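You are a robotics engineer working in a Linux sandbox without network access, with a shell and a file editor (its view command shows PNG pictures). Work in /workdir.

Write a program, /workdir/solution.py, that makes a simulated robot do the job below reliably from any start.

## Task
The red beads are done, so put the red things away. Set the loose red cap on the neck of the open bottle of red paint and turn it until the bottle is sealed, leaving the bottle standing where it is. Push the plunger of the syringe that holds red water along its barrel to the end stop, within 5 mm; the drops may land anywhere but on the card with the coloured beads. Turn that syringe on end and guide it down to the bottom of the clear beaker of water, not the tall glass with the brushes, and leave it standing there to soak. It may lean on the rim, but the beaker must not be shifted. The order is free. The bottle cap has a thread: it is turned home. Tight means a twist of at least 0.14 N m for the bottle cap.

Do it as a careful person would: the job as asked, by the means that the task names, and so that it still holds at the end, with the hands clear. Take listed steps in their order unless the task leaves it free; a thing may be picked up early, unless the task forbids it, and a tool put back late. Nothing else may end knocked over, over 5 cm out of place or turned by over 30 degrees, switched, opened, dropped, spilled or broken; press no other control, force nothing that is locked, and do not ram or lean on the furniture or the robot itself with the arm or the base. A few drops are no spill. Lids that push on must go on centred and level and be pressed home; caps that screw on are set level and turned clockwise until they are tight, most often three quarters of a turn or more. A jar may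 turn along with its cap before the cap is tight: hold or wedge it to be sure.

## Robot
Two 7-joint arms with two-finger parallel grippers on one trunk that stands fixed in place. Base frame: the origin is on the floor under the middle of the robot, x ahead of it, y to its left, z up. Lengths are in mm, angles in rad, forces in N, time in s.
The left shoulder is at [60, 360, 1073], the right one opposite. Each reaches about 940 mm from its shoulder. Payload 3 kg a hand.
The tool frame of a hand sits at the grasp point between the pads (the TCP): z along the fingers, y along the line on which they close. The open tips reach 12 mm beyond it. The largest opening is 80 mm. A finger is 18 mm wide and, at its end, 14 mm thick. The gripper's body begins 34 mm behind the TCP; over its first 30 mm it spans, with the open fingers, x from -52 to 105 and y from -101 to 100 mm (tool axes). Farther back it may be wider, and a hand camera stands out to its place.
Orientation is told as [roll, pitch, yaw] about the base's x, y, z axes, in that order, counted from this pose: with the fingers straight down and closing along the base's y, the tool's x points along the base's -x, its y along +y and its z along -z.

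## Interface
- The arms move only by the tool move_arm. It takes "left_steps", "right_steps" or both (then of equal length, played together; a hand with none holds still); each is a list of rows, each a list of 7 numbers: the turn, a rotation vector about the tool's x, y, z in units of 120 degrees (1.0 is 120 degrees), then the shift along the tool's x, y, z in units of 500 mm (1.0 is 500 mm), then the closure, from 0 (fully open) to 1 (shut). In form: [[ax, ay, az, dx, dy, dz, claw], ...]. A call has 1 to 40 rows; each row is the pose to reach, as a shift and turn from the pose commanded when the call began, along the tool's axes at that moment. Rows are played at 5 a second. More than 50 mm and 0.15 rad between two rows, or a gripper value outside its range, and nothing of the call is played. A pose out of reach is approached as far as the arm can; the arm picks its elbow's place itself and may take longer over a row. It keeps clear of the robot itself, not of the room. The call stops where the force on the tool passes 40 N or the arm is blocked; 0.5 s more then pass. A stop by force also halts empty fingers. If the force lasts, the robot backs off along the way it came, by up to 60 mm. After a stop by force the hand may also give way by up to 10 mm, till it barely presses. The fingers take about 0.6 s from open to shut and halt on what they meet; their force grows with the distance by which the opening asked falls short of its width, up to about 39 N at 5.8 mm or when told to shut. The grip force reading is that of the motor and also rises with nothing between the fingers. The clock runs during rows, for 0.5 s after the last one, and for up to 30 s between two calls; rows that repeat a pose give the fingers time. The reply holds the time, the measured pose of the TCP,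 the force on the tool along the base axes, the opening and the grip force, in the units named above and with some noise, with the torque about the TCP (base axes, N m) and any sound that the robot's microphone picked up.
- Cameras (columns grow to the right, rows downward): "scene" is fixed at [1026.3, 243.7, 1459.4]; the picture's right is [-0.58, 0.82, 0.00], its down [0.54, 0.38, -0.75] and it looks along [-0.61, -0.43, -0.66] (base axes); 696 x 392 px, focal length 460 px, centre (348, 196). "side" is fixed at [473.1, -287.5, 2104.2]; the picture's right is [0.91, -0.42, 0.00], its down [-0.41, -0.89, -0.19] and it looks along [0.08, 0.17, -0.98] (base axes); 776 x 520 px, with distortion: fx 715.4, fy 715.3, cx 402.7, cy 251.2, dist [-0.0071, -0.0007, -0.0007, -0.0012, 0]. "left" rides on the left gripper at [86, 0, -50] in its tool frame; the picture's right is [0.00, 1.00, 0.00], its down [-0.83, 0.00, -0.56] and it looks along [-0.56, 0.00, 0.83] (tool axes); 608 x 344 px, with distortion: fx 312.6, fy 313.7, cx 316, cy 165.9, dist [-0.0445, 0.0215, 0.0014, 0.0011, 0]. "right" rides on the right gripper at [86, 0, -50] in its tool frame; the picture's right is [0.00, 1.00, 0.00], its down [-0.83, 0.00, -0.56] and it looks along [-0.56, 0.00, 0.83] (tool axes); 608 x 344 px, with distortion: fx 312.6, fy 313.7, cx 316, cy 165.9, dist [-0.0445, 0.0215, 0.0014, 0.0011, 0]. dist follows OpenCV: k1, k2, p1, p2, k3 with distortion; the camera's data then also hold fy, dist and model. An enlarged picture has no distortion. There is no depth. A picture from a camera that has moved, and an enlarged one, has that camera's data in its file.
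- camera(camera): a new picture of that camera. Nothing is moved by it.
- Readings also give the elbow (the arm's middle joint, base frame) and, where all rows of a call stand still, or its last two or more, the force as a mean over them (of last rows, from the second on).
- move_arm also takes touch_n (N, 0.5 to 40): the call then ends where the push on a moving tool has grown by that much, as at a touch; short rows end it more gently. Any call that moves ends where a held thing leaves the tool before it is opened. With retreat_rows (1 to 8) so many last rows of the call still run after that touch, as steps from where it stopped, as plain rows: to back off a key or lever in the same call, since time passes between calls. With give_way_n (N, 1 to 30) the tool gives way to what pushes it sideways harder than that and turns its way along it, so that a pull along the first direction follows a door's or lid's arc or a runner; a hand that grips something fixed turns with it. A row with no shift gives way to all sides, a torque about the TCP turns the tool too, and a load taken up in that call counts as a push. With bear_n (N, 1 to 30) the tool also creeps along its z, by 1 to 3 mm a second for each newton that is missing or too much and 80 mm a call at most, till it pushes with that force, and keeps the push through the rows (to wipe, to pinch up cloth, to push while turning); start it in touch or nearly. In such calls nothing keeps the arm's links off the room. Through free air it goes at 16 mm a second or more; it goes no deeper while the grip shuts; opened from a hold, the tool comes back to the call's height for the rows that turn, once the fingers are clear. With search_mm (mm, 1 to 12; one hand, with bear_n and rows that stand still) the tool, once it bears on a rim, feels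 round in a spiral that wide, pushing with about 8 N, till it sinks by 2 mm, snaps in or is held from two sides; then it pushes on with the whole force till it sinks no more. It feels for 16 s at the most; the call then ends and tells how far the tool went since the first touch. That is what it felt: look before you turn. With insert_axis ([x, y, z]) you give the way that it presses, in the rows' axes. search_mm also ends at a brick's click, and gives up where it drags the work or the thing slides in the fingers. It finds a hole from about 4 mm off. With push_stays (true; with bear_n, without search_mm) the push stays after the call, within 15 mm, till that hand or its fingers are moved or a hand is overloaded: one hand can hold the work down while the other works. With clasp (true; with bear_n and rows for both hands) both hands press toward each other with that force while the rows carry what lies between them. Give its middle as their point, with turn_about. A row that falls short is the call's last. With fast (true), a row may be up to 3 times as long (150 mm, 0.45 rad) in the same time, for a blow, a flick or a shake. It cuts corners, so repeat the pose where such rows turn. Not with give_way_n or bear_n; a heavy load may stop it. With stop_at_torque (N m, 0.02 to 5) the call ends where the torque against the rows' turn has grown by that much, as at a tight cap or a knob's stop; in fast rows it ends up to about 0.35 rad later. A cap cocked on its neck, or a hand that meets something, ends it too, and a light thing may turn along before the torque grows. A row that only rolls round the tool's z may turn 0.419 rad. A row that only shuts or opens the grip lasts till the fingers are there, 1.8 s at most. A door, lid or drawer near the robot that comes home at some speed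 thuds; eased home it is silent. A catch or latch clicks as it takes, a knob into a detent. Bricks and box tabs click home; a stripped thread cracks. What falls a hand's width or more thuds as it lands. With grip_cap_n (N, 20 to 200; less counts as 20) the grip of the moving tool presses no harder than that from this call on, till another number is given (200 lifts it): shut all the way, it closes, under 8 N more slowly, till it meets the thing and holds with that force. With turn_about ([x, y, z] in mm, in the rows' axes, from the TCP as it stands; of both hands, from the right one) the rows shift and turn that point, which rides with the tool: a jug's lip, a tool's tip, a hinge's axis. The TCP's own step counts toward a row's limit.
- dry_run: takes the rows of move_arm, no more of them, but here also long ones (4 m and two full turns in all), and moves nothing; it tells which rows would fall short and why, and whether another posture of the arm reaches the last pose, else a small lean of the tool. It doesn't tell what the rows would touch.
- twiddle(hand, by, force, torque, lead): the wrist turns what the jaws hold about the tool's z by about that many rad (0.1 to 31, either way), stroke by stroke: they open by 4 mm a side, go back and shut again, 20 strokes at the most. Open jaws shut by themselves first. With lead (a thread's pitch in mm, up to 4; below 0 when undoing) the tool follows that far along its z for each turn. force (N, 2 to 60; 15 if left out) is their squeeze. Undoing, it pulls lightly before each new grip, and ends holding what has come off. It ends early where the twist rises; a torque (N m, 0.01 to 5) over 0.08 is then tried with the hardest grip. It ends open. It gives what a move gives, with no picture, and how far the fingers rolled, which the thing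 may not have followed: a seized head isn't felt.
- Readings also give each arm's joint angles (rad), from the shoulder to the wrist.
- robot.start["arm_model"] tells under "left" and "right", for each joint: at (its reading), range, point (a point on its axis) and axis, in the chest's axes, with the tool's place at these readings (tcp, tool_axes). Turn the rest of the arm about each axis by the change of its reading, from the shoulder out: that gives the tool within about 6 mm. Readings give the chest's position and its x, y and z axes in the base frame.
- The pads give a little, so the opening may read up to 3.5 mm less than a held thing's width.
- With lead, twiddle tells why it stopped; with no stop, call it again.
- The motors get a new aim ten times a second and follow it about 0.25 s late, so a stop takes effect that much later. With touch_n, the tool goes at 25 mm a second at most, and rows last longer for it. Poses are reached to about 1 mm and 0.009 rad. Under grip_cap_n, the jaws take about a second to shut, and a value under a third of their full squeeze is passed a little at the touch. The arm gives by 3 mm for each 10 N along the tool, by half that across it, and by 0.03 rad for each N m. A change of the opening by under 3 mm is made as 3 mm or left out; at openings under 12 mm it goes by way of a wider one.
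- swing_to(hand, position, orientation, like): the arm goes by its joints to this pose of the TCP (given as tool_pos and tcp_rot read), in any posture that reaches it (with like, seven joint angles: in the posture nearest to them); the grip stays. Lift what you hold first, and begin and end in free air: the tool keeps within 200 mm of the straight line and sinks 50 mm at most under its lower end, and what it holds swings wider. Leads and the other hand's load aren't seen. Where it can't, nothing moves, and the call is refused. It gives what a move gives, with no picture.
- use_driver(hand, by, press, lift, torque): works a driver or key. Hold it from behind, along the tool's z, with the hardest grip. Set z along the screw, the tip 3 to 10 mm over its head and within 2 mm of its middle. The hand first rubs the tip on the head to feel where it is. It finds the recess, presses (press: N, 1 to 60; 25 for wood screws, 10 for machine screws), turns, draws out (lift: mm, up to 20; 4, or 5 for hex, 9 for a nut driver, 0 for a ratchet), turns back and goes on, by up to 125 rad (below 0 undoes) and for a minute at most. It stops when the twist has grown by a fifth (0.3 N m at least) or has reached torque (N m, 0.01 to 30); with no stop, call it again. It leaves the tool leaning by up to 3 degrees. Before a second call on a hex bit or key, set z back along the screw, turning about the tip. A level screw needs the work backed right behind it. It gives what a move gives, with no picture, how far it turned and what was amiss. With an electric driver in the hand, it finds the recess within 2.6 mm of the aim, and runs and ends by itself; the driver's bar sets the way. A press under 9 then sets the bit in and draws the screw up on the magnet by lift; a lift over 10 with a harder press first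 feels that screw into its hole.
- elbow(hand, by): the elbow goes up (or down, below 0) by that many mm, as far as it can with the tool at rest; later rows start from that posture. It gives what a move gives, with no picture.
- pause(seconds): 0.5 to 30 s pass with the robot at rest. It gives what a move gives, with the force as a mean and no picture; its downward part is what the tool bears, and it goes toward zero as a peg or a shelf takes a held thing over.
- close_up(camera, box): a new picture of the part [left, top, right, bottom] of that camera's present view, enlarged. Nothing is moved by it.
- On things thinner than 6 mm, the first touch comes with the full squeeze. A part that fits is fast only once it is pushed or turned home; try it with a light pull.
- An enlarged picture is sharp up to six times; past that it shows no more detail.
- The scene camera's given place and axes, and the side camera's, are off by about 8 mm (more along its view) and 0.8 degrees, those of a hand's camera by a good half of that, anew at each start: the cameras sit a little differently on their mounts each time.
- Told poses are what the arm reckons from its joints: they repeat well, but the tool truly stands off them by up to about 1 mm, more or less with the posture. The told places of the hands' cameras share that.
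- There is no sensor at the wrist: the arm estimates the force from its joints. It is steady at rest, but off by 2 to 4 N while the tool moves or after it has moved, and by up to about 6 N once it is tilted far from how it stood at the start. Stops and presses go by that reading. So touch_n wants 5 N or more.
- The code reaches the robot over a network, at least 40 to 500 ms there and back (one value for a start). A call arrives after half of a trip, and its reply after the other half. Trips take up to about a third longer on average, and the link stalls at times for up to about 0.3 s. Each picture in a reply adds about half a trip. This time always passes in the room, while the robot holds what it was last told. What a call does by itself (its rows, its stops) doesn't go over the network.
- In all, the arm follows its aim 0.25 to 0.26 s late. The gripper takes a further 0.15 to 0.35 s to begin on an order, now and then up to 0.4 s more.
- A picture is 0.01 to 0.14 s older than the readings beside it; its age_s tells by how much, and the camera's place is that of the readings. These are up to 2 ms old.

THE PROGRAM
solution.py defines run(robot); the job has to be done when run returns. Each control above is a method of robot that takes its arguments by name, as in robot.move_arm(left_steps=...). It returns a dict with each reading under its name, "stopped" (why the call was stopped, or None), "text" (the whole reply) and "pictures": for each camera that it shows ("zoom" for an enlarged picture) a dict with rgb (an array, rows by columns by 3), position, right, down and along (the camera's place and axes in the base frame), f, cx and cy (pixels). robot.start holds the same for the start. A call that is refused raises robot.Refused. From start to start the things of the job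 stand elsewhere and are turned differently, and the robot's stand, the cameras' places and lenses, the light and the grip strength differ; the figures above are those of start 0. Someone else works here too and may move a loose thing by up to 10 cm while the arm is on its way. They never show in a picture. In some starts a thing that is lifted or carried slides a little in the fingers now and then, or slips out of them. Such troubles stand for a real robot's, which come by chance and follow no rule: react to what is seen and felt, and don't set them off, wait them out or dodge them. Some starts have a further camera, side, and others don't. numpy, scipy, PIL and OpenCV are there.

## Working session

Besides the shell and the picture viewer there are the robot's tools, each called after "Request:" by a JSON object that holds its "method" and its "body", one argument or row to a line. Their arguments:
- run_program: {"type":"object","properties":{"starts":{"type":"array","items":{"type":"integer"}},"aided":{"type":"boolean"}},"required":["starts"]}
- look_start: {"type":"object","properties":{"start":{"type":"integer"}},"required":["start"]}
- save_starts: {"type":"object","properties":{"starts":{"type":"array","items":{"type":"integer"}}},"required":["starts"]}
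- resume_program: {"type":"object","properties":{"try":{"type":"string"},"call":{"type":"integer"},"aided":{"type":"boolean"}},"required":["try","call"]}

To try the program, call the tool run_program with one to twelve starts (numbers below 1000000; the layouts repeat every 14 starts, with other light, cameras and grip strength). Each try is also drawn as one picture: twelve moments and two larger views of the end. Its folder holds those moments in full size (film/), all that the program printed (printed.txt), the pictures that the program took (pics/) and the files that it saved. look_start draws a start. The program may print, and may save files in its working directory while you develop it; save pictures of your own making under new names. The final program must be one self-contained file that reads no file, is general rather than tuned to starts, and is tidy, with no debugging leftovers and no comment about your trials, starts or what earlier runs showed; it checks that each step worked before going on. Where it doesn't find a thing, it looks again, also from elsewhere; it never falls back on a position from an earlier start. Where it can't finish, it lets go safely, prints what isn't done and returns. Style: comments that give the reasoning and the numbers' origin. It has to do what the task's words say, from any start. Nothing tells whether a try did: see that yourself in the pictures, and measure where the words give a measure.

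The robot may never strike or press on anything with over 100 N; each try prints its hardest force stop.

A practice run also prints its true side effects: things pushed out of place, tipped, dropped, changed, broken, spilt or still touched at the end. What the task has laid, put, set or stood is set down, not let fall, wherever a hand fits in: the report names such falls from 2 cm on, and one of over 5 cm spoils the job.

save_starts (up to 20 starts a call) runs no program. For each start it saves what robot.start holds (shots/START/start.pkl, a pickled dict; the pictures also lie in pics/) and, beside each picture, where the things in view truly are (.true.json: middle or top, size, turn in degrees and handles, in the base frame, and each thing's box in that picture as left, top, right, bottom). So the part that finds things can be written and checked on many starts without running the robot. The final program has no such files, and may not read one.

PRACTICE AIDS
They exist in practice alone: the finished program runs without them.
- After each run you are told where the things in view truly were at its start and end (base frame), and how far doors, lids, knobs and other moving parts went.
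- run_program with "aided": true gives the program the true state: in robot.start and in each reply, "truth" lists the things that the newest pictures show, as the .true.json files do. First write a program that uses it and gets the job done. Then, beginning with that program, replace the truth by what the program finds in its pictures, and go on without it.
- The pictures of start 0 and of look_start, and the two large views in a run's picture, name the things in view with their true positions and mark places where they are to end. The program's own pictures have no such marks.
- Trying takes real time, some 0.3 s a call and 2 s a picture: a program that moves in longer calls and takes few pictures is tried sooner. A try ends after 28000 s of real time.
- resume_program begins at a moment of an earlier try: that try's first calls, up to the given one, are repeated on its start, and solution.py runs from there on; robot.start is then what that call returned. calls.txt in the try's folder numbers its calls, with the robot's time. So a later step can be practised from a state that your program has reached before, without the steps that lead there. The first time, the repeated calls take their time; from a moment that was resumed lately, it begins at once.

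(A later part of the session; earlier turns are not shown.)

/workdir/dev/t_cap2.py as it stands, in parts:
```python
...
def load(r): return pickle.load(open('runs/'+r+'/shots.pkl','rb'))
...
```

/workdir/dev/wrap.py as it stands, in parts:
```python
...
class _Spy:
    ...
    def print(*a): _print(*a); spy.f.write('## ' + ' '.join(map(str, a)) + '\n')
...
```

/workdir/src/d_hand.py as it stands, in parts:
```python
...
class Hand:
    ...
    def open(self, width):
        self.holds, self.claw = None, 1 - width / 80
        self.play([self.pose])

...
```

```bash
cd /workdir; cat src/b_find.py src/c_calib.py; cat dev/wrap.py dev/x_drop.py
```

```text
# ------------------------------------------------------------------ finding the things

def cap_middle(axis):
    """Height of the middle of a cap that stands, or lies on its side."""
    return CAP_HEIGHT / 2 if axis[2] else CAP_RADIUS


def cap_outline(view, feet, axis, margin):
    """The redness along a cap's outline, grown by a margin: half of each end, and its sides."""
    radius, half = CAP_RADIUS + margin, CAP_HEIGHT / 2 + margin
    middles = feet + cap_middle(axis) * UP
    facing = np.where((view.position - middles) @ axis > 0, 1, -1)[..., None] * axis
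    pattern = np.vstack([arc(radius, half, 1.3, 7, math.pi), arc(radius, -half, 1.3, 7),
                         arc(radius, 0, math.pi / 2, 2)])
    return view.at(view.red, view.around(middles, pattern, facing))


def cap_score(view, feet, axis):
    """Red within the cap's outline and not beyond it."""
    inside, outside = (mean_seen(ramp(cap_outline(view, feet, axis, margin), 0.38, 0.55))
                       for margin in (-2.2, 3))
    return inside - outside


def cap_edge(view, feet, axis):
    return mean_seen(cap_outline(view, feet, axis, -0.5) - cap_outline(view, feet, axis, 0.5))


def find_cap(views, middle, half, top):
    """Foot and score of the best match to a cap whose top points that way (None: any way)."""
    axes = [top] if top is not None else [UP] + [heading(k * math.pi / 6) for k in range(6)]
    foot, _, axis = max(((*best_place(views, partial(cap_score, axis=axis), middle, half, 2.5), axis)
                         for axis in axes), key=lambda fit: fit[1])
    foot, score = best_place(views, partial(cap_score, axis=axis), foot, 3, 0.5)
    return best_place(views, partial(cap_edge, axis=axis), foot, 3, 0.15)[0], score


def behind_bottle(view, place, foot):
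    sight = np.linspace(view.position, place, 100) - foot
    return ((np.hypot(sight[:, 0], sight[:, 1]) < BOTTLE_RADIUS) & (sight[:, 2] < BOTTLE_HEIGHT)).any()


def cap_lie(views, near):
    """Foot of a fallen cap and the way that its closed top points, from views all round it."""
    axes = [UP] + [heading(angle) for angle in np.arange(0, math.pi, 0.06)]
    foot, _, axis = max(((*best_place(views, partial(cap_edge, axis=axis), near, 9, 0.6), axis)
                         for axis in axes), key=lambda fit: fit[1])
    foot, _ = best_place(views, partial(cap_edge, axis=axis), foot, 1, 0.1)
    middle, votes = foot + cap_middle(axis) * UP, 0.0
    for view in views:
        # The closed top is evenly lit; the open end is a light rim round a darker inside.
        facing = (view.position - middle) @ axis / np.linalg.norm(view.position - middle)
        rim, inside = (view.at(view.light, view.around(middle, arc(radius, CAP_HEIGHT / 2, 3, 24),
                                                       np.sign(facing) * axis)) for radius in (12.7, 10))
        votes += np.nan_to_num(facing ** 3 * (0.25 - mean_seen(rim - inside)))
    return foot, axis * (1 if votes >= 0 else -1)


def cap_depth(view, pose):
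    """How far beyond the TCP the rim of the held cap is; it may have slid in the fingers."""
    depths = np.arange(8, 28, 0.2)
    rims = pose.place + depths[:, None] * pose.axes[:, 2]
    inner, outer = (view.at(view.red, view.around(rims, arc(CAP_RADIUS + margin, -margin, 1, 15)))
                    for margin in (-0.5, 0.5))
    return depths[np.nan_to_num(mean_seen(inner - outer)).argmax()]


def seated_cap(view, foot):
    """Place and score of a cap that sits level over the bottle's neck, seen from just above.

    Such a cap scores about 1, one that hangs askew on the rim 0.65 and more, and the red
    collar of the open bottle up to 0.5.
    """
    return find_cap([view.whole()], foot + (BOTTLE_HEIGHT - CAP_SINK - 2) * UP, 8, UP)


def bottle_score(view, feet):
    """The red collar, and the white label (z 21 to 54) between its two red bands."""
    def red(radius, z, half_angle):
        return view.at(view.red, view.around(feet, arc(radius, z, half_angle, 7)))

    collar = red(12.6, 94.5, 1.9)
    collar = collar - (red(8.5, 95.5, 1.9) + red(17, 94, 1.9)) / 2
    label = red(BOTTLE_RADIUS, 38, 0.8)
    cues = (collar, red(BOTTLE_RADIUS, 59, 0.8) - label, red(BOTTLE_RADIUS, 17, 0.8) - label)
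    collar, upper, lower = (mean_seen(np.clip(cue / 0.3, -1, 1)) for cue in cues)
    return 0.45 * collar + 0.35 * upper + 0.2 * lower


def collar_edge(view, feet):
    """The near half of the collar's two edges; the far half is behind the neck."""
    def step(radius, z, half_angle):
        inner, outer = (view.at(view.red, view.around(feet, arc(radius + m, z, half_angle, 25)))
                        for m in (-0.5, 0.5))
        return mean_seen(np.clip(inner - outer, -0.2, 0.2))

    return step(14, 93.7, 1.7) - step(11, 95.7, 1.2)


def beaker_score(view, feet):
    """The beaker's rim, which shows as a thin dark ring; the rest of it is hardly seen."""
    def dark(radius):
        ring = arc(radius, BEAKER_HEIGHT, math.pi * 19 / 20, 20)
        return mean_seen(ramp(view.at(view.dark_line, feet[..., None, :] + ring), 0.1, 0.45))

    return dark(BEAKER_RADIUS) - dark(BEAKER_RADIUS - 7)


def best_place(views, score, centre, half, step):
    """The place on a level lattice that the views agree on best, and its score."""
    grid = level_grid(centre, half, step).reshape(-1, 3)
    total, count = np.zeros(len(grid)), np.zeros(len(grid))
    for view in views:
        shown = np.flatnonzero(np.isfinite(view.at(view.red, grid + 30 * UP))
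                               | np.isfinite(view.at(view.red, grid + 90 * UP)) | (step < 1))
        scores = score(view, grid[shown])
        total[shown] += np.nan_to_num(scores)
        count[shown] += np.isfinite(scores)
    # What few of many views show counts for a little less.
    mean = total / np.maximum(count + 1 - count / len(views), 1)
    return grid[mean.argmax()], mean.max()


def syringe_score(view, hubs, angles):
    """A blue hub with a pale, clear barrel behind it; `angles` point to the needle."""
    ahead = np.stack([np.cos(angles), np.sin(angles), np.zeros_like(angles)], -1)[..., None, :]

    def along(image, stations, aside=0.0):
        points = hubs[..., None, :] + (HUB - stations)[:, None] * ahead
        return view.at(image, points + aside * np.cross(UP, ahead))

    barrel = np.arange(BARREL_FRONT + 2, FLANGE, 4.0)
    felt = np.minimum(along(view.pink, barrel, -7.5), along(view.pink, barrel, 7.5))
    pale = sum(along(view.pink, barrel, aside) for aside in (-2.5, 0, 2.5)) / 3
    hub = sum(along(view.blue, HUB + vec(-4, -2, 0, 2, 4), aside) for aside in (-1, 1)) / 2
    beyond = np.maximum(along(view.blue, HUB + vec(-9, -7, 7, 9)), 0.2)
    return (mean_seen(np.clip((felt - pale) / 0.06, -1, 1)).clip(0)
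            * ((mean_seen(hub) - mean_seen(beyond)) / 0.16).clip(0)) ** 0.5


def blue_spots(view, z, least=0.3):
    """Where the rays through the picture's blue spots meet the level `z`."""
    _, _, stats, middles = cv2.connectedComponentsWithStats((view.blue > least).astype(np.uint8))
    spots = middles[1:][stats[1:, cv2.CC_STAT_AREA] >= 3]
    return view.on_level(view.rays(spots), z) if len(spots) else []


def hub_shift(view, hub, ahead, aside):
    """How far ahead of its due place the held syringe's hub is; None if it is not near."""
    shifts, length = np.arange(-20, 20, 0.25), 15.5
    line = hub + shifts[:, None, None] * ahead + np.arange(-3, 4)[:, None] * aside
    blue = np.nan_to_num(ramp(view.at(view.blue, line), 0.15, 0.35)).max(1) - 0.5
    fit = np.array([blue[np.abs(shifts - shift) < length / 2].sum() for shift in shifts])
    return shifts[fit.argmax()] if fit.max() > length else None


def find_syringe(views, table):
    """Hub, direction of the needle and score of the best match to the lying syringe.

    The red water does not show through the printed barrel. Of the three syringes the one
    that holds it has a blue hub, so every blue spot is tried as that hub.
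    """
    best = (None, None, 0.0)
    for view in views:
        for hub in blue_spots(view, table + AXIS_HEIGHT):
            angle = 0.0
            for half, step, swing, count in ((0, 1, math.pi, 121), (3, 1, 0.06, 7), (1, 0.25, 0.03, 9)):
                hubs = level_grid(hub, half, step).reshape(-1, 1, 3)
                angles = angle + np.linspace(-swing, swing, count)[None]
                scores = np.nan_to_num(syringe_score(view, hubs, angles))
                i, j = np.unravel_index(scores.argmax(), scores.shape)
                hub, angle = hubs[i, 0], angles[0, j]
            if scores.max() > best[2]:
                best = (hub, heading(angle), scores.max())
    return best


def label_strip(view, foot):
    """The print on the bottle's label, unrolled by degrees of the base frame's compass."""
    angles = np.radians(np.arange(360))
    ring = BOTTLE_RADIUS * np.stack([np.cos(angles), np.sin(angles), 0 * angles], 1)
    strip = view.at(view.light, foot + ring + np.arange(24, 53.0)[:, None, None] * UP)
    towards = (view.position - foot) * vec(1, 1, 0)
    facing = ring @ towards > BOTTLE_RADIUS * np.linalg.norm(towards) * math.cos(1.0)
    # Differences along the label keep the print and drop the shading.
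    return np.where(facing, np.roll(strip, 2, 1) - np.roll(strip, -2, 1), np.nan)


def label_turn(before, after):
    """Clockwise turn of the bottle between two strips; None if they do not match."""
    degrees = np.arange(-4, 17)
    likeness = []
    for shift in degrees:
        moved = np.roll(before, -shift, 1)
        both = np.isfinite(moved + after)
        likeness.append(np.corrcoef(moved[both], after[both])[0, 1] if both.sum() > 300 else 0)
    return math.radians(degrees[np.argmax(likeness)]) if max(likeness) > 0.4 else None


def bare_felt(views, grid):
    """Which places of a lattice on the table most views show as bare felt."""
    votes = []
    for view in views:
        pink, red = view.at(view.pink, grid), view.at(view.red, grid)
        felt = (pink > 0.55 * np.nanpercentile(pink, 60)) & (red < 0.45)
        votes.append(np.where(np.isfinite(pink), felt, np.nan))
    return mean_seen(np.stack(votes, -1), 0.01) > 0.6


# ------------------------------------------------------------------ calibration

def felt_matches(views, table, reach):
    """Rays of the same felt patches in pairs of views, sought `reach` lattice steps around."""
    half, step = 18, 1.5        # patches of 55 mm at about the pictures' own resolution
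    middle = np.mean([view.position for view in views], 0)
    grid = level_grid(vec(middle[0] + 170, middle[1], table), (250, 300), step)
    maps = []
    for view in views:
        light = view.at(view.light, grid)
        shown = np.isfinite(light)
        light = np.where(shown, light, np.nanmean(light))
        grain = cv2.GaussianBlur(light, (0, 0), 0.8) - cv2.GaussianBlur(light, (0, 0), 4)
        # Clipped, so that the edges of things above the felt do not outweigh its grain.
        maps.append((np.clip(grain, -0.05, 0.05), shown))
    matches, wide = [], half + reach
    for (a, (grain_a, shown_a)), (b, (grain_b, shown_b)) in combinations(zip(views, maps), 2):
        pairs = []
        for i, j in product(*(range(wide, size - wide, 24) for size in grid.shape[:2])):
            patch = np.s_[i - half:i + half + 1, j - half:j + half + 1]
            if not (shown_a[patch].all() and shown_b[patch].all()):
                continue
            fit = cv2.matchTemplate(grain_b[i - wide:i + wide + 1, j - wide:j + wide + 1],
                                    grain_a[patch], cv2.TM_CCOEFF_NORMED)
            u, v = np.unravel_index(fit.argmax(), fit.shape)
            if fit[u, v] > 0.55 and 0 < min(u, v) and max(u, v) < 2 * reach:
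                low, high = fit[[u - 1, u], [v, v - 1]], fit[[u + 1, u], [v, v + 1]]
                shift = vec(u, v) - reach + (low - high) / (2 * (low + high - 2 * fit[u, v]))
                pairs.append((grid[i, j], grid[i, j] + step * vec(*shift, 0)))
        if pairs:
            in_a, in_b = np.swapaxes(pairs, 0, 1)
            matches.append((a, a.rays(a.project(in_a)), b, b.rays(b.project(in_b))))
    return matches


def calibrate(views, table):
    """Mount error of a hand's camera and the table's height; None if the views disagree.

    The told mount is off by up to a centimetre. With the right one, the felt looks the
    same from all poses of the hand, to about 0.2 mm.
    """
    def gaps(unknown):
        for view in views:
            view.remount(unknown[:6])
        level = unknown[6]
        on_felt = [(a.on_level(rays_a, level) - b.on_level(rays_b, level))[:, :2].ravel()
                   for a, rays_a, b, rays_b in matches]
        return np.concatenate(on_felt + [unknown[:3] / 5, unknown[3:6] / 0.01])    # stated errors

    unknown = vec(0, 0, 0, 0, 0, 0, table)
    for reach in (26, 4):
        matches = felt_matches(views, unknown[6], reach)
        if sum(len(match[1]) for match in matches) < 60:
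            return None
        for scatter in (3, 0.4):
            unknown = least_squares(gaps, unknown, loss="cauchy", f_scale=scatter,
                                    x_scale=[1, 1, 1, 0.003, 0.003, 0.003, 1]).x
        spread = np.median(np.abs(gaps(unknown)))
    return (unknown[:6], unknown[6]) if spread < 0.8 else None




# ---- development only: log every call
import sys as _sys, traceback as _tb, pickle as _pk
_run = run
_NAMES = {'bottle cap': 'cap', 'bottle of red watercolour': 'bot', 'blue-hub syringe': 'syr', 'blue-hub syringe plunger': 'plu', 'lab beaker': 'bea'}
class _Spy:
    def __init__(s, r):
        s.r = r; s.start = r.start; s.Refused = r.Refused; s.f = open('log.txt', 'w'); s.n = 0; s.T = {}; s.last = r.start; s.shots = []
    def where(s):
        return '>'.join(f.name for f in _tb.extract_stack() if f.name not in ('run', '<module>', 'call', 'where', 'play', '<genexpr>', 'go', '<lambda>', 'attempt') and f.filename == _tb.extract_stack()[-1].filename)
    def __getattr__(s, name):
        def call(**kw):
            L = getattr(s.r, name)(**kw); s.n += 1
            h = kw.get('camera') or ('left' if 'left_steps' in kw else 'right')
            tr = ''
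            for t in L.get('truth') or []:
                k = _NAMES.get(t['name'])
                if k:
                    v = (t['now'],) if k == 'plu' else (*[int(x) for x in t['centre']], int(t['yaw']), t['tilt'])
                    if s.T.get(k) != v: s.T[k] = v; tr += f' {k}{v}'.replace(', ', ',')
            if name == 'camera':
                line = f'cam {h}'
                s.shots.append(dict(n=s.n, h=h, where=s.where(), pic=L['pictures'][h], T=dict(s.T), pos=s.last.get(h + '_tool_pos'), rot=s.last.get(h + '_tcp_rot'),
                                    mount=[x.mount for x in _JOB[0].hands if x.side == h][0], table=_JOB[0].table))
            elif name in ('move_arm', 'pause'):
                s.last = L
                o = {k: v for k, v in kw.items() if not k.endswith('steps')}
                ex = ' | '.join(l for l in L['text'].split('\n') if not l.startswith(('left_', 'right_', 'chest', 'time', 'left joints', 'right joints', 'truth')))
                line = f"{h[0]} {L[h+'_tool_pos']} {L[h+'_tcp_rot']} F{L[h+'_force']} Tz{L[h+'_wrist_torque'][2]} w{L[h+'_grip_width']} {o or ''} {L['stopped'] or ''} {ex[:200] if 'as was asked' not in ex else ''}".replace(', ', ',')
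            else: line = name + ' ' + str(L.get('text'))[:200]
            s.f.write(f"{s.n} t{L.get('time')} {s.where()} {line}{tr}\n"); s.f.flush()
            return L
        return call
_JOB = []
_init = Job.__init__
def _init2(self, robot): _JOB.append(self); _init(self, robot)
Job.__init__ = _init2
_print = print
def run(robot):
    global print
    spy = _Spy(robot)
    def print(*a): _print(*a); spy.f.write('## ' + ' '.join(map(str, a)) + '\n')
    try: _run(spy)
    finally:
        _pk.dump(spy.shots, open('shots.pkl', 'wb')); spy.f.close()
_BOT = {0:(626,-417),1:(556,-128),2:(789,-104),3:(550,-338),4:(790,-318),5:(724,-438),6:(785,-408),7:(563,-3),8:(701,-327),9:(640,-289),10:(837,-151),11:(598,-390),12:(660,-435),13:(744,23)}
# layout: (what is held, which call while it is held, share of the call)
_SCN = {2: ('cap', 4, .5), 4: ('flange', 2, .6), 6: ('cap', 5, .1), 8: ('cap', 4, .9), 1: ('cap', 4, .2), 3: ('syringe', 2, .8), 5: ('flange', 2, .9), 0: ('cap', 3, .5),
        7: ('syringe', 1, .7), 11: ('flange', 4, .3), 12: ('cap', 2, .15), 13: ('cap', 2, .5), 10: ('cap', 2, .85)}
_run0 = _run
def _run(robot):
    st = {'n': 0, 'done': False}
    real = robot.r.move_arm
    class R:
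        def __getattr__(s, k): return getattr(inner, k)
        def move_arm(s, **kw):
            b = robot.T.get('bot')
            if b and not st['done']:
                st.setdefault('lay', min(_BOT, key=lambda k: math.hypot(_BOT[k][0] - b[0], _BOT[k][1] - b[1])))
                what, n, share = _SCN.get(st['lay'], (None, 0, 0))
                for h in _JOB[0].hands:
                    rows = kw.get(h.side + '_steps')
                    if rows and what and h.holds == what:
                        st['n'] += 1
                        if st['n'] == n:
                            st['done'] = True
                            rows = [list(r) for r in rows][:30]
                            k = int(len(rows) * share)
                            rows = rows[:k + 1] + [rows[k][:6] + [0.45] for _ in range(4)] + rows[k + 1:] + [rows[-1]] * 4
                            kw[h.side + '_steps'] = rows
                            print('DROP', what, robot.where())
            return real(**kw)
    inner = robot.r; robot.r = R()
    _run0(robot)
_TIP = {9: 1, 11: 2, 12: 1, 13: 2}
for k in _TIP: _SCN.pop(k, None)
_grips0, _pick0 = Job.grips, Job.pick
_tips = {'n': 0}
def _want(job):
    b = job.places['bottle']; lay = min(_BOT, key=lambda k: apart(_BOT[k], b))
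    return _tips['n'] < _TIP.get(lay, 0)
def _grips(self, name):
    if name == 'cap' and _want(self):
        if self.points['cap'][2] > 0: return [Grip(0, y, 0.5, -0.85, False) for y in np.arange(0, 6.3, .1)]
        return [Grip(0, 0, 0.5, -0.85, False), Grip(0, math.pi, -0.75, 0.6, False)]
    return _grips0(self, name)
def _pick(self, hand, name):
    want = name == 'cap' and _want(self)
    ok = _pick0(self, hand, name)
    if name == 'cap': print('PICK', ok, np.round(self.grip, 2))
    if ok and want: _tips['n'] += 1; self.points['cap'] = None
    return ok
Job.grips, Job.pick = _grips, _pick
_insp0 = Job.inspect_cap
def _insp(self, hand):
    _insp0(self, hand); print('LIE', self.points['cap'].round(2), self.places['cap'].round(1), hand.robot.T.get('cap'))
Job.inspect_cap = _insp
```

```bash
cd /workdir; grep -n "^15[3-9] \|^18[4-8] \|^21[3-6] " runs/024_start51/log.txt | cut -c1-520; echo; grep "##" runs/024_start51/log.txt; echo; grep "##" runs/024_start44/log.txt; echo; grep "##" runs/024_start46/log.txt; diff <(sed -n '/def sight_top/,/def ease_off/p' old/src_021/e_job.py) /dev/null | head -60
```

```text
162:153 t258.0 _run>close_bottle>take>put_down>travel r [637.9,-468.4,920.1] [0.005,-0.492,1.052] F[0.2,0.4,0.3] Tz-0.2 w26.8    cap(640,-465,914,-53,180)
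163:154 t262.4 _run>close_bottle>take>put_down>travel r [641.8,-470.0,921.1] [-0.435,0.571,2.376] F[-1.4,0.2,1.0] Tz0.23 w26.8   right hand out of reach,approached as far as the arm can: row 16 (row 16: joint 2,7 at its end (1 is at the shoulder); short by 1.0 mm and 0.07 rad) cap(648,-470,915,47,114)
164:155 t263.3 _run>close_bottle>take>put_down>travel r [642.8,-468.4,917.9] [-0.426,0.576,2.389] F[-0.4,0.9,-0.2] Tz0.0 w26.8   right hand out of reach,approached as far as the arm can: row 1 (row 1: joint 2,7 at its end (1 is at the shoulder); short by 22.0 mm and 0.105 rad) cap(649,-468,912,48,114)
165:156 t267.6 _run>close_bottle>take>put_down>touch r [643.6,-466.4,886.0] [-0.426,0.576,2.37] F[-0.6,1.2,-0.5] Tz0.11 w26.8 {'touch_n': 5}  right hand out of reach,approached as far as the arm can: row 18 (row 18: joint 2,7 at its end (1 is at the shoulder); short by 4.0 mm and 0.017 rad) cap(650,-466,880,47,114)
166:157 t269.0 _run>close_bottle>take>put_down>open r [643.7,-466.4,886.0] [-0.419,0.571,2.375] F[-1.0,1.6,-0.6] Tz0.1 w45.8   heard: thud cap(680,-491,768,23,180)
167:158 t270.2 _run>close_bottle>take>put_down r [643.7,-467.6,925.8] [-0.419,0.569,2.375] F[0.2,0.2,-1.3] Tz0.12 w45.8   
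168:159 t274.9 _run>close_bottle>take>_pick>pick>find>travel r [578.7,-458.5,1008.7] [-0.057,-0.131,0.349] F[-1.0,0.1,-1.1] Tz-0.05 w45.8   
195:184 t310.9 _run>close_bottle>take>put_down>travel r [679.3,-490.6,920.9] [-0.415,0.6,2.381] F[0.3,1.7,-1.0] Tz-0.1 w26.7   right hand out of reach,approached as far as the arm can: row 17 (row 17: joint 2,7 at its end (1 is at the shoulder); short by 2.0 mm and 0.122 rad) cap(686,-491,917,85,113)
196:185 t311.8 _run>close_bottle>take>put_down>travel r [680.5,-490.0,918.2] [-0.408,0.606,2.384] F[-0.1,0.9,1.7] Tz0.16 w26.7   right hand out of reach,approached as far as the arm can: row 1 (row 1: joint 2,7 at its end (1 is at the shoulder); short by 22.0 mm and 0.087 rad) cap(687,-491,914,85,113)
197:186 t316.0 _run>close_bottle>take>put_down>touch r [681.6,-488.6,888.0] [-0.403,0.602,2.372] F[0.2,1.5,0.3] Tz0.03 w26.7 {'touch_n': 5}  right hand out of reach,approached as far as the arm can: row 17 (row 17: joint 2,7 at its end (1 is at the shoulder); short by 4.0 mm and 0.017 rad) cap(688,-489,884,84,113)
198:187 t317.3 _run>close_bottle>take>put_down>open r [681.6,-488.6,888.0] [-0.403,0.602,2.372] F[0.2,1.6,0.4] Tz0.02 w45.6   heard: thud cap(707,-497,770,108,180)
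199:188 t318.5 _run>close_bottle>take>put_down r [681.2,-488.8,928.2] [-0.403,0.6,2.372] F[-0.6,0.7,-1.9] Tz0.02 w45.6    cap(707,-497,768,108,180)
226:213 t358.5 _run>close_bottle>take>put_down>travel r [690.8,-494.7,918.5] [-0.412,0.612,2.381] F[-1.3,0.9,0.0] Tz0.02 w26.4   right hand out of reach,approached as far as the arm can: row 1 (row 1: joint 2,7 at its end (1 is at the shoulder); short by 22.0 mm and 0.087 rad) cap(698,-495,913,-142,112)
227:214 t362.4 _run>close_bottle>take>put_down>touch r [691.9,-492.9,889.5] [-0.408,0.607,2.368] F[-1.2,1.5,1.1] Tz-0.01 w26.4 {'touch_n': 5}  right hand out of reach,approached as far as the arm can: row 16 (row 16: joint 2,7 at its end (1 is at the shoulder); short by 4.0 mm and 0.017 rad) cap(699,-493,884,-143,113)
228:215 t363.8 _run>close_bottle>take>put_down>open r [691.9,-492.9,889.5] [-0.408,0.607,2.368] F[-1.3,1.5,1.1] Tz-0.01 w46.4   heard: thud cap(716,-500,768,-170,180)
229:216 t364.9 _run>close_bottle>take>put_down r [692.0,-492.7,929.5] [-0.408,0.606,2.368] F[0.7,0.1,-0.4] Tz-0.05 w46.4   

## PICK True [ 0.    0.2   0.5  -0.85  0.  ]
## LIE [-0. -0. -1.] [ 549.2 -457.9] (581, -459, 775, 76, 77)
## PICK True [ 0.    4.1   0.5  -0.85  0.  ]
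## Trouble: the right hand lost its grip on the cap.
## LIE [0. 0. 1.] [ 693.5 -320. ] (695, -319, 768, 72, 0)
## PICK True [0.  2.7 0.5 0.5 0. ]
## Trouble: the right hand lost its grip on the cap.
## LIE [-0. -0. -1.] [ 641.6 -465.8] (642, -465, 768, -53, 180)
## PICK True [ 0.    4.2   0.5  -0.85  0.  ]
## LIE [-0. -0. -1.] [ 679.4 -492.3] (680, -491, 768, 23, 180)
## PICK True [ 0.    4.1   0.5  -0.85  0.  ]
## LIE [-0. -0. -1.] [ 706.9 -497.2] (707, -497, 768, 108, 180)
## PICK True [ 0.    4.1   0.5  -0.85  0.  ]
## LIE [-0. -0. -1.] [ 716. -501.] (716, -500, 768, -170, 180)
## PICK True [ 0.    4.1   0.5  -0.85  0.  ]
## Trouble: the right hand lost its grip on the cap.
## LIE [0. 0. 1.] [ 766.6 -506.5] (767, -506, 768, -45, 0)
## PICK False [0. 1. 0. 0. 1.]
## PICK True [0.  6.1 0.  0.  1. ]
## The cap is tight after 260 degrees.
## The plunger meets its stop +1.2 mm from where it is due.

## PICK True [0.  0.2 0.  0.  1. ]
## DROP cap _run>close_bottle>seat_cap>sight_neck>hover>move_arm
## Trouble: the right hand lost its grip on the cap.
## Trouble: stopped in row 4 (right hand): the force on the tool passed its limit at 47 N (the readings are from after the stop); the commanded pose is now the measured one.
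## While clearing the hands, stopped in row 4 (right hand): the force on the tool passed its limit at 47 N (the readings are from after the stop); the commanded pose is now the measured one.
## While clearing the hands, stopped in row 4 (right hand): the force on the tool passed its limit at 40 N (the readings are from after the stop); the commanded pose is now the measured one.
## While clearing the hands, stopped in row 4 (right hand): the force on the tool passed its limit at 40 N (the readings are from after the stop); the commanded pose is now the measured one.
## Trouble: the bottle is not to be seen.
## While clearing the hands, stopped in row 4 (right hand): the force on the tool passed its limit at 40 N (the readings are from after the stop); the commanded pose is now the measured one.
## While clearing the hands, stopped in row 4 (right hand): the force on the tool passed its limit at 40 N (the readings are from after the stop); the commanded pose is now the measured one.
## While clearing the hands, stopped in row 4 (right hand): the force on the tool passed its limit at 40 N (the readings are from after the stop); the commanded pose is now the measured one.
## Trouble: the syringe is not to be seen.
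## While clearing the hands, stopped in row 4 (right hand): the force on the tool passed its limit at 40 N (the readings are from after the stop); the commanded pose is now the measured one.
## While clearing the hands, stopped in row 4 (right hand): the force on the tool passed its limit at 45 N (the readings are from after the stop); the commanded pose is now the measured one.
## While clearing the hands, stopped in row 4 (right hand): the force on the tool passed its limit at 40 N (the readings are from after the stop); the commanded pose is now the measured one.
## Not done: the bottle is not sealed.
## Not done: the plunger is not at its stop.
## Not done: the syringe does not stand in the beaker.

## PICK True [0.  0.3 0.  0.  1. ]
## The cap is tight after 265 degrees.
## The plunger meets its stop +0.3 mm from where it is due.
## DROP flange _run>soak_syringe>stand_in_beaker>find>travel>move_arm
## Trouble: the left hand lost its grip on the flange.
## Trouble: the left hand closed to 0.0 mm, not on the syringe.
## The plunger meets its stop +0.7 mm from where it is due.
## Trouble: the left hand did not get above the beaker.
## Trouble: the left hand did not get above the beaker.
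## Trouble: the left hand did not get above the beaker.
## Trouble: the left hand did not get above the beaker.
## Not done: the syringe does not stand in the beaker.
1,24d0
<     def sight_top(self, hand):
<         """The place of the cap on the bottle, seen from just above."""
<         rim = self.foot("bottle") + (BOTTLE_HEIGHT - CAP_SINK - 2) * UP
<         for _ in range(3):
<             place, score = find_cap([hand.look(in_hand=True)], rim, 8, UP)
<             if score > 0.5:
<                 return place
<             hand.go(hand.pose._replace(yaw=hand.pose.yaw + math.copysign(
<                 0.9, np.mean(hand.yaws(rim)) - hand.pose.yaw)))
<         self.threaded, hand.dropped = None, "cap"
<         raise Trouble("the cap is not to be seen on the bottle")
< 
<     def leave_bottle(self, hand):
<         """Lift the open hand off and see that the capped bottle stands still."""
<         round_cap = hand.pose
<         for _ in range(3):
<             hand.go(hand.within_reach(round_cap.at_height(self.table + self.OVER_NECK)), step=15)
<             tops = [self.sight_top(hand) for _ in range(3)]
<             if all(apart(*pair) < 1 for pair in combinations(tops, 2)):
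<                 return
<             hand.go(round_cap, step=15)
<             self.ease_off(hand)
< 
<     def ease_off(self, hand):
```

```bash
cd /workdir; grep -n "bea(" runs/024_start46/log.txt | cut -c1-330; echo; awk '/DROP flange/{f=1} f{print; n++} n>32{exit}' runs/024_start46/log.txt | cut -c1-300; ls runs/024_start46; cat runs/024_start46/printed.txt
```

```text
1:1 t2.2 _run>close_bottle>require>survey>park>travel l [449.7,419.9,1129.5] [-0.003,-0.002,0.0] F[1.6,-1.9,-0.4] Tz-0.01 w80.2    bot(790,-318,815,109,0) plu(30.6,) syr(750,-56,765,0,91) bea(772,360,807,-81,0) cap(670,-150,768,-90,0)
194:189 t279.6 _run>soak_syringe>take>_pick>pick>grasp>shut l [716.6,289.1,780.7] [0.0,0.752,-2.201] F[-0.6,-1.6,13.1] Tz-0.08 w0.0    syr(732,311,766,150,96) bea(870,351,807,-87,0)

## DROP flange _run>soak_syringe>stand_in_beaker>find>travel>move_arm
173 t253.3 _run>soak_syringe>stand_in_beaker>find>travel l [691.0,358.7,1030.5] [0.005,0.0,-0.002] F[0.5,-1.0,0.3] Tz0.0 w0.0   heard: thud,thud syr(720,303,765,-177,91)
## Trouble: the left hand lost its grip on the flange.
174 t254.6 _run>tidy>clear_hands l [690.9,358.5,1060.2] [0.005,0.0,-0.002] F[-0.2,-1.3,1.9] Tz-0.05 w0.0   
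175 t256.7 _run>tidy>clear_hands>park>travel l [449.8,420.0,1129.4] [-0.002,-0.002,-0.003] F[0.7,0.5,1.1] Tz-0.09 w0.0   
176 t258.5 _run>soak_syringe>take>_pick>pick>find>travel l [611.5,398.4,1029.1] [0.002,0.003,0.072] F[-0.3,-0.1,2.1] Tz-0.1 w0.0   
177 tNone _run>soak_syringe>take>_pick>pick>find>look cam left
178 t261.0 _run>soak_syringe>take>_pick>pick>open l [611.4,398.5,1029.8] [0.002,0.0,0.07] F[0.3,-1.7,0.2] Tz0.12 w36.1   
179 t265.1 _run>soak_syringe>take>_pick>pick>travel l [727.4,313.2,920.5] [-0.005,-0.005,-2.14] F[-0.5,-0.1,0.5] Tz0.09 w36.1   
180 tNone _run>soak_syringe>take>_pick>pick>look cam left
181 t268.0 _run>soak_syringe>take>_pick>pick>descend l [716.2,291.0,921.1] [0.012,0.751,-2.183] F[-0.5,0.1,1.2] Tz-0.09 w36.1   
182 t269.7 _run>soak_syringe>take>_pick>pick>descend l [714.8,291.1,810.4] [-0.002,0.749,-2.199] F[0.3,1.4,3.5] Tz-0.02 w36.1   
183 t270.9 _run>soak_syringe>take>_pick>pick>settle l [715.7,291.4,787.8] [-0.003,0.749,-2.201] F[-0.6,1.2,1.8] Tz-0.04 w36.1   
184 t273.7 _run>soak_syringe>take>_pick>pick>touch l [716.5,291.5,775.4] [-0.003,0.747,-2.199] F[-0.1,2.0,3.7] Tz-0.01 w36.1 {'touch_n': 5} stopped in row 9 (left hand): the force on the tool changed by as much as was asked; the commanded pose now lies on the row's line,as far along as the tool got 
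185 t274.8 _run>soak_syringe>take>_pick>pick>settle l [715.2,290.3,776.3] [0.003,0.752,-2.189] F[0.0,2.1,2.1] Tz0.02 w36.1   
186 t276.0 _run>soak_syringe>take>_pick>pick>settle l [715.3,291.5,775.7] [0.002,0.752,-2.19] F[-0.4,0.1,3.8] Tz-0.1 w36.1   
187 t277.0 _run>soak_syringe>take>_pick>pick>settle l [715.4,290.3,775.7] [0.002,0.752,-2.19] F[-1.7,0.6,3.6] Tz-0.02 w36.1   
188 t278.1 _run>soak_syringe>take>_pick>pick>settle l [715.3,291.1,775.9] [0.002,0.752,-2.199] F[-1.8,1.3,1.8] Tz0.16 w36.1   
189 t279.6 _run>soak_syringe>take>_pick>pick>grasp>shut l [716.6,289.1,780.7] [0.0,0.752,-2.201] F[-0.6,-1.6,13.1] Tz-0.08 w0.0    syr(732,311,766,150,96) bea(870,351,807,-87,0)
190 t281.7 _run>soak_syringe>take>_pick>pick>grasp>open l [716.6,289.0,781.3] [0.002,0.752,-2.201] F[-0.3,-0.2,2.9] Tz0.08 w14.8    syr(741,304,767,-55,97)
## Trouble: the left hand closed to 0.0 mm, not on the syringe.
191 t283.0 _run>tidy>clear_hands l [703.6,274.2,798.2] [0.002,0.752,-2.201] F[-0.8,1.4,4.1] Tz0.02 w14.8    syr(751,293,765,-43,91)
192 t284.7 _run>tidy>clear_hands>park>travel l [703.7,274.6,919.0] [0.0,0.75,-2.203] F[-0.3,1.3,2.8] Tz-0.1 w14.8   
193 t289.6 _run>tidy>clear_hands>park>travel l [473.8,404.8,1111.6] [0.059,-0.026,-0.197] F[0.4,1.3,0.3] Tz-0.3 w14.8   
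194 t290.9 _run>tidy>clear_hands>park>travel l [449.5,420.3,1130.1] [0.0,-0.004,-0.002] F[1.8,-2.0,-0.4] Tz-0.1 w14.8   
195 t293.1 _run>soak_syringe>take>_pick>pick>find>travel l [642.5,328.6,1028.1] [0.007,0.007,-0.052] F[0.2,-0.1,1.1] Tz0.1 w14.8   
196 tNone _run>soak_syringe>take>_pick>pick>find>look cam left
197 t295.5 _run>soak_syringe>take>_pick>pick>open l [642.6,328.2,1028.2] [0.007,0.004,-0.052] F[1.2,0.1,0.4] Tz-0.01 w36.1   
198 t299.1 _run>soak_syringe>take>_pick>pick>travel l [752.1,306.5,921.1] [0.0,-0.003,-1.732] F[-0.2,0.1,1.9] Tz-0.15 w36.1   
199 tNone _run>soak_syringe>take>_pick>pick>look cam left
200 t301.9 _run>soak_syringe>take>_pick>pick>descend l [747.0,279.7,920.9] [0.007,0.754,-1.726] F[-1.6,1.1,2.8] Tz0.01 w36.1   
201 t303.5 _run>soak_syringe>take>_pick>pick>descend l [746.6,278.8,811.2] [-0.004,0.75,-1.742] F[-3.2,2.2,3.4] Tz-0.24 w36.1   
202 t304.6 _run>soak_syringe>take>_pick>pick>settle l [746.7,279.9,787.3] [-0.003,0.749,-1.742] F[-1.5,0.7,3.3] Tz-0.15 w36.1   
calls.txt
film
film.png
log.txt
pics
printed.txt
shots.pkl
solution.py
PICK True [0.  0.3 0.  0.  1. ]
The cap is tight after 265 degrees.
The plunger meets its stop +0.3 mm from where it is due.
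DROP flange _run>soak_syringe>stand_in_beaker>find>travel>move_arm
Trouble: the left hand lost its grip on the flange.
Trouble: the left hand closed to 0.0 mm, not on the syringe.
The plunger meets its stop +0.7 mm from where it is due.
Trouble: the left hand did not get above the beaker.
Trouble: the left hand did not get above the beaker.
Trouble: the left hand did not get above the beaker.
Trouble: the left hand did not get above the beaker.
Not done: the syringe does not stand in the beaker.
```

```bash
cd /workdir; ls runs/024_start46/film runs/024_start46/pics | head -40; sed -n 186,192p runs/024_start46/calls.txt | cut -c1-300; cat tools/mont.py | head -30; python3 - <<'E'
import pickle, numpy as np
from PIL import Image
S=pickle.load(open('runs/024_start46/shots.pkl','rb'))
ims=[s['pic']['rgb'] for s in S if s['n'] in (177,180,196,199)]
im=np.vstack([np.hstack(ims[:2]),np.hstack(ims[2:])]); Image.fromarray(im.astype('uint8')).save('view/a.png')
E
```

```text
runs/024_start46/film:
00_0s.png
01_25s.png
02_53s.png
03_85s.png
04_113s.png
05_142s.png
06_176s.png
07_220s.png
08_275s.png
09_361s.png
10_447s.png
11_544s.png

runs/024_start46/pics:
000_left.json
000_left.png
000_right.json
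000_right.png
000_scene.json
000_scene.png
000_side.json
000_side.png
005_left.json
005_left.png
007_left.json
007_left.png
010_left.json
010_left.png
012_left.json
012_left.png
015_left.json
015_left.png
019_right.json
019_right.png
021_right.json
021_right.png
024_right.json
024_right.png
026_right.json
186 276.0 s move_arm
187 277.0 s move_arm
188 278.1 s move_arm
189 279.6 s move_arm
190 281.7 s move_arm
191 283.0 s move_arm
192 284.7 s move_arm
import pickle, sys, numpy as np
from PIL import Image, ImageDraw
def mont(ims, cols, out, w=None):
    W=max(i.shape[1] for i in ims); H=max(i.shape[0] for i in ims)
    rows=(len(ims)+cols-1)//cols
    M=np.zeros((rows*H,cols*W,3),np.uint8)
    for k,i in enumerate(ims):
        r,c=divmod(k,cols); M[r*H:r*H+i.shape[0],c*W:c*W+i.shape[1]]=i
    im=Image.fromarray(M)
    if w: im=im.resize((w,int(w*M.shape[0]/M.shape[1])),Image.LANCZOS)
    im.save(out)
if __name__=='__main__':
    for cam in ['scene','side','left','right']:
        for a,b in [(0,6),(6,14)]:
            ims=[pickle.load(open(f'shots/{s}/start.pkl','rb'))['pictures'][cam]['rgb'] for s in range(a,b)]
            mont(ims,3,f'view/m_{cam}_{a}.png')
```

View /workdir/view/a.png

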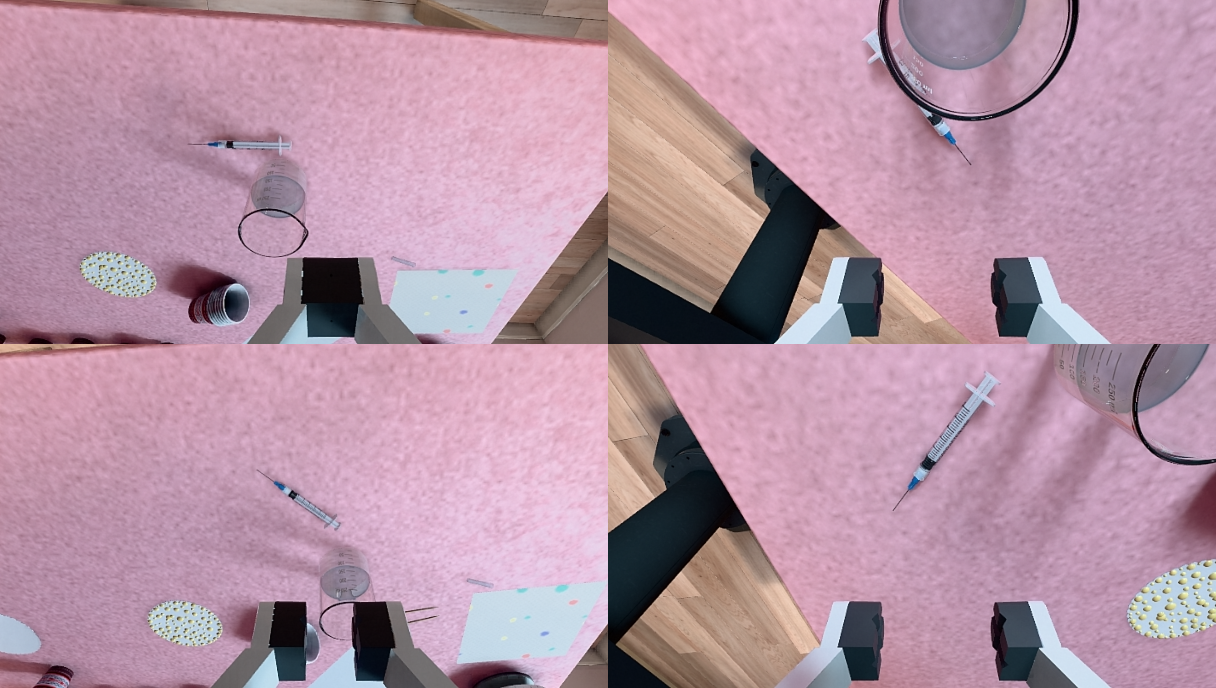

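```bash
cd /workdir; python3 - <<'E'
import json, glob, math
for s in range(14):
    T={}
    for f in glob.glob(f'shots/{s}/pics/*.true.json'):
        d=json.load(open(f)); d=d if isinstance(d,list) else d.get('things',d)
        for t in d: T[t['name']]=t
    o=[]
    for n,k in (('lab beaker','bea'),('bottle of red watercolour','bot'),('bottle cap','cap'),('blue-hub syringe','syr')):
        t=T.get(n)
        if t:
            c=t.get('centre') or t.get('middle')
            o.append(f"{k}({c[0]:.0f},{c[1]:.0f}) L{math.hypot(c[0]-60,c[1]-360):.0f} R{math.hypot(c[0]-60,c[1]+360):.0f}")
    print(s,' | '.join(o))
E
```

```text
0 bea(688,85) L686 R770 | bot(626,-417) L961 R569 | cap(670,-200) L828 R631 | syr(750,-106) L833 R735
1 bea(615,105) L611 R724 | bot(556,-128) L696 R548 | cap(620,-250) L828 R571 | syr(700,-156) L822 R672
2 bea(729,98) L718 R811 | bot(789,-104) L864 R773 | cap(620,-250) L828 R571 | syr(700,-156) L822 R672
3 bea(637,237) L590 R830 | bot(550,-338) L853 R490 | cap(570,-200) L757 R535 | syr(650,-106) L752 R642
4 bea(772,360) L712 R1013 | bot(790,-318) L996 R731 | cap(670,-150) L795 R645 | syr(750,-56) L806 R754
5 bea(563,18) L608 R629 | bot(724,-438) L1038 R669 | cap(620,-200) L792 R582 | syr(700,-106) L792 R689
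6 bea(799,225) L751 R943 | bot(785,-408) L1056 R727 | cap(670,-200) L828 R631 | syr(750,-106) L833 R735
7 bea(645,124) L631 R759 | bot(563,-3) L620 R617 | cap(620,-150) L757 R598 | syr(700,-56) L763 R709
8 bea(665,218) L621 R837 | bot(701,-327) L940 R642 | cap(620,-250) L828 R571 | syr(700,-156) L822 R672
9 bea(616,133) L601 R743 | bot(640,-289) L870 R584 | cap(570,-250) L795 R522 | syr(650,-156) L784 R624
10 bea(600,356) L540 R897 | bot(837,-151) L930 R805 | cap(570,-200) L757 R535 | syr(650,-106) L752 R642
11 bea(582,118) L575 R708 | bot(598,-390) L923 R539 | cap(620,-200) L792 R582 | syr(700,-106) L792 R689
12 bea(556,6) L609 R616 | bot(660,-435) L996 R605 | cap(570,-250) L795 R522 | syr(650,-156) L784 R624
13 bea(570,130) L559 R707 | bot(744,23) L763 R784 | cap(570,-200) L757 R535 | syr(650,-106) L752 R642
```

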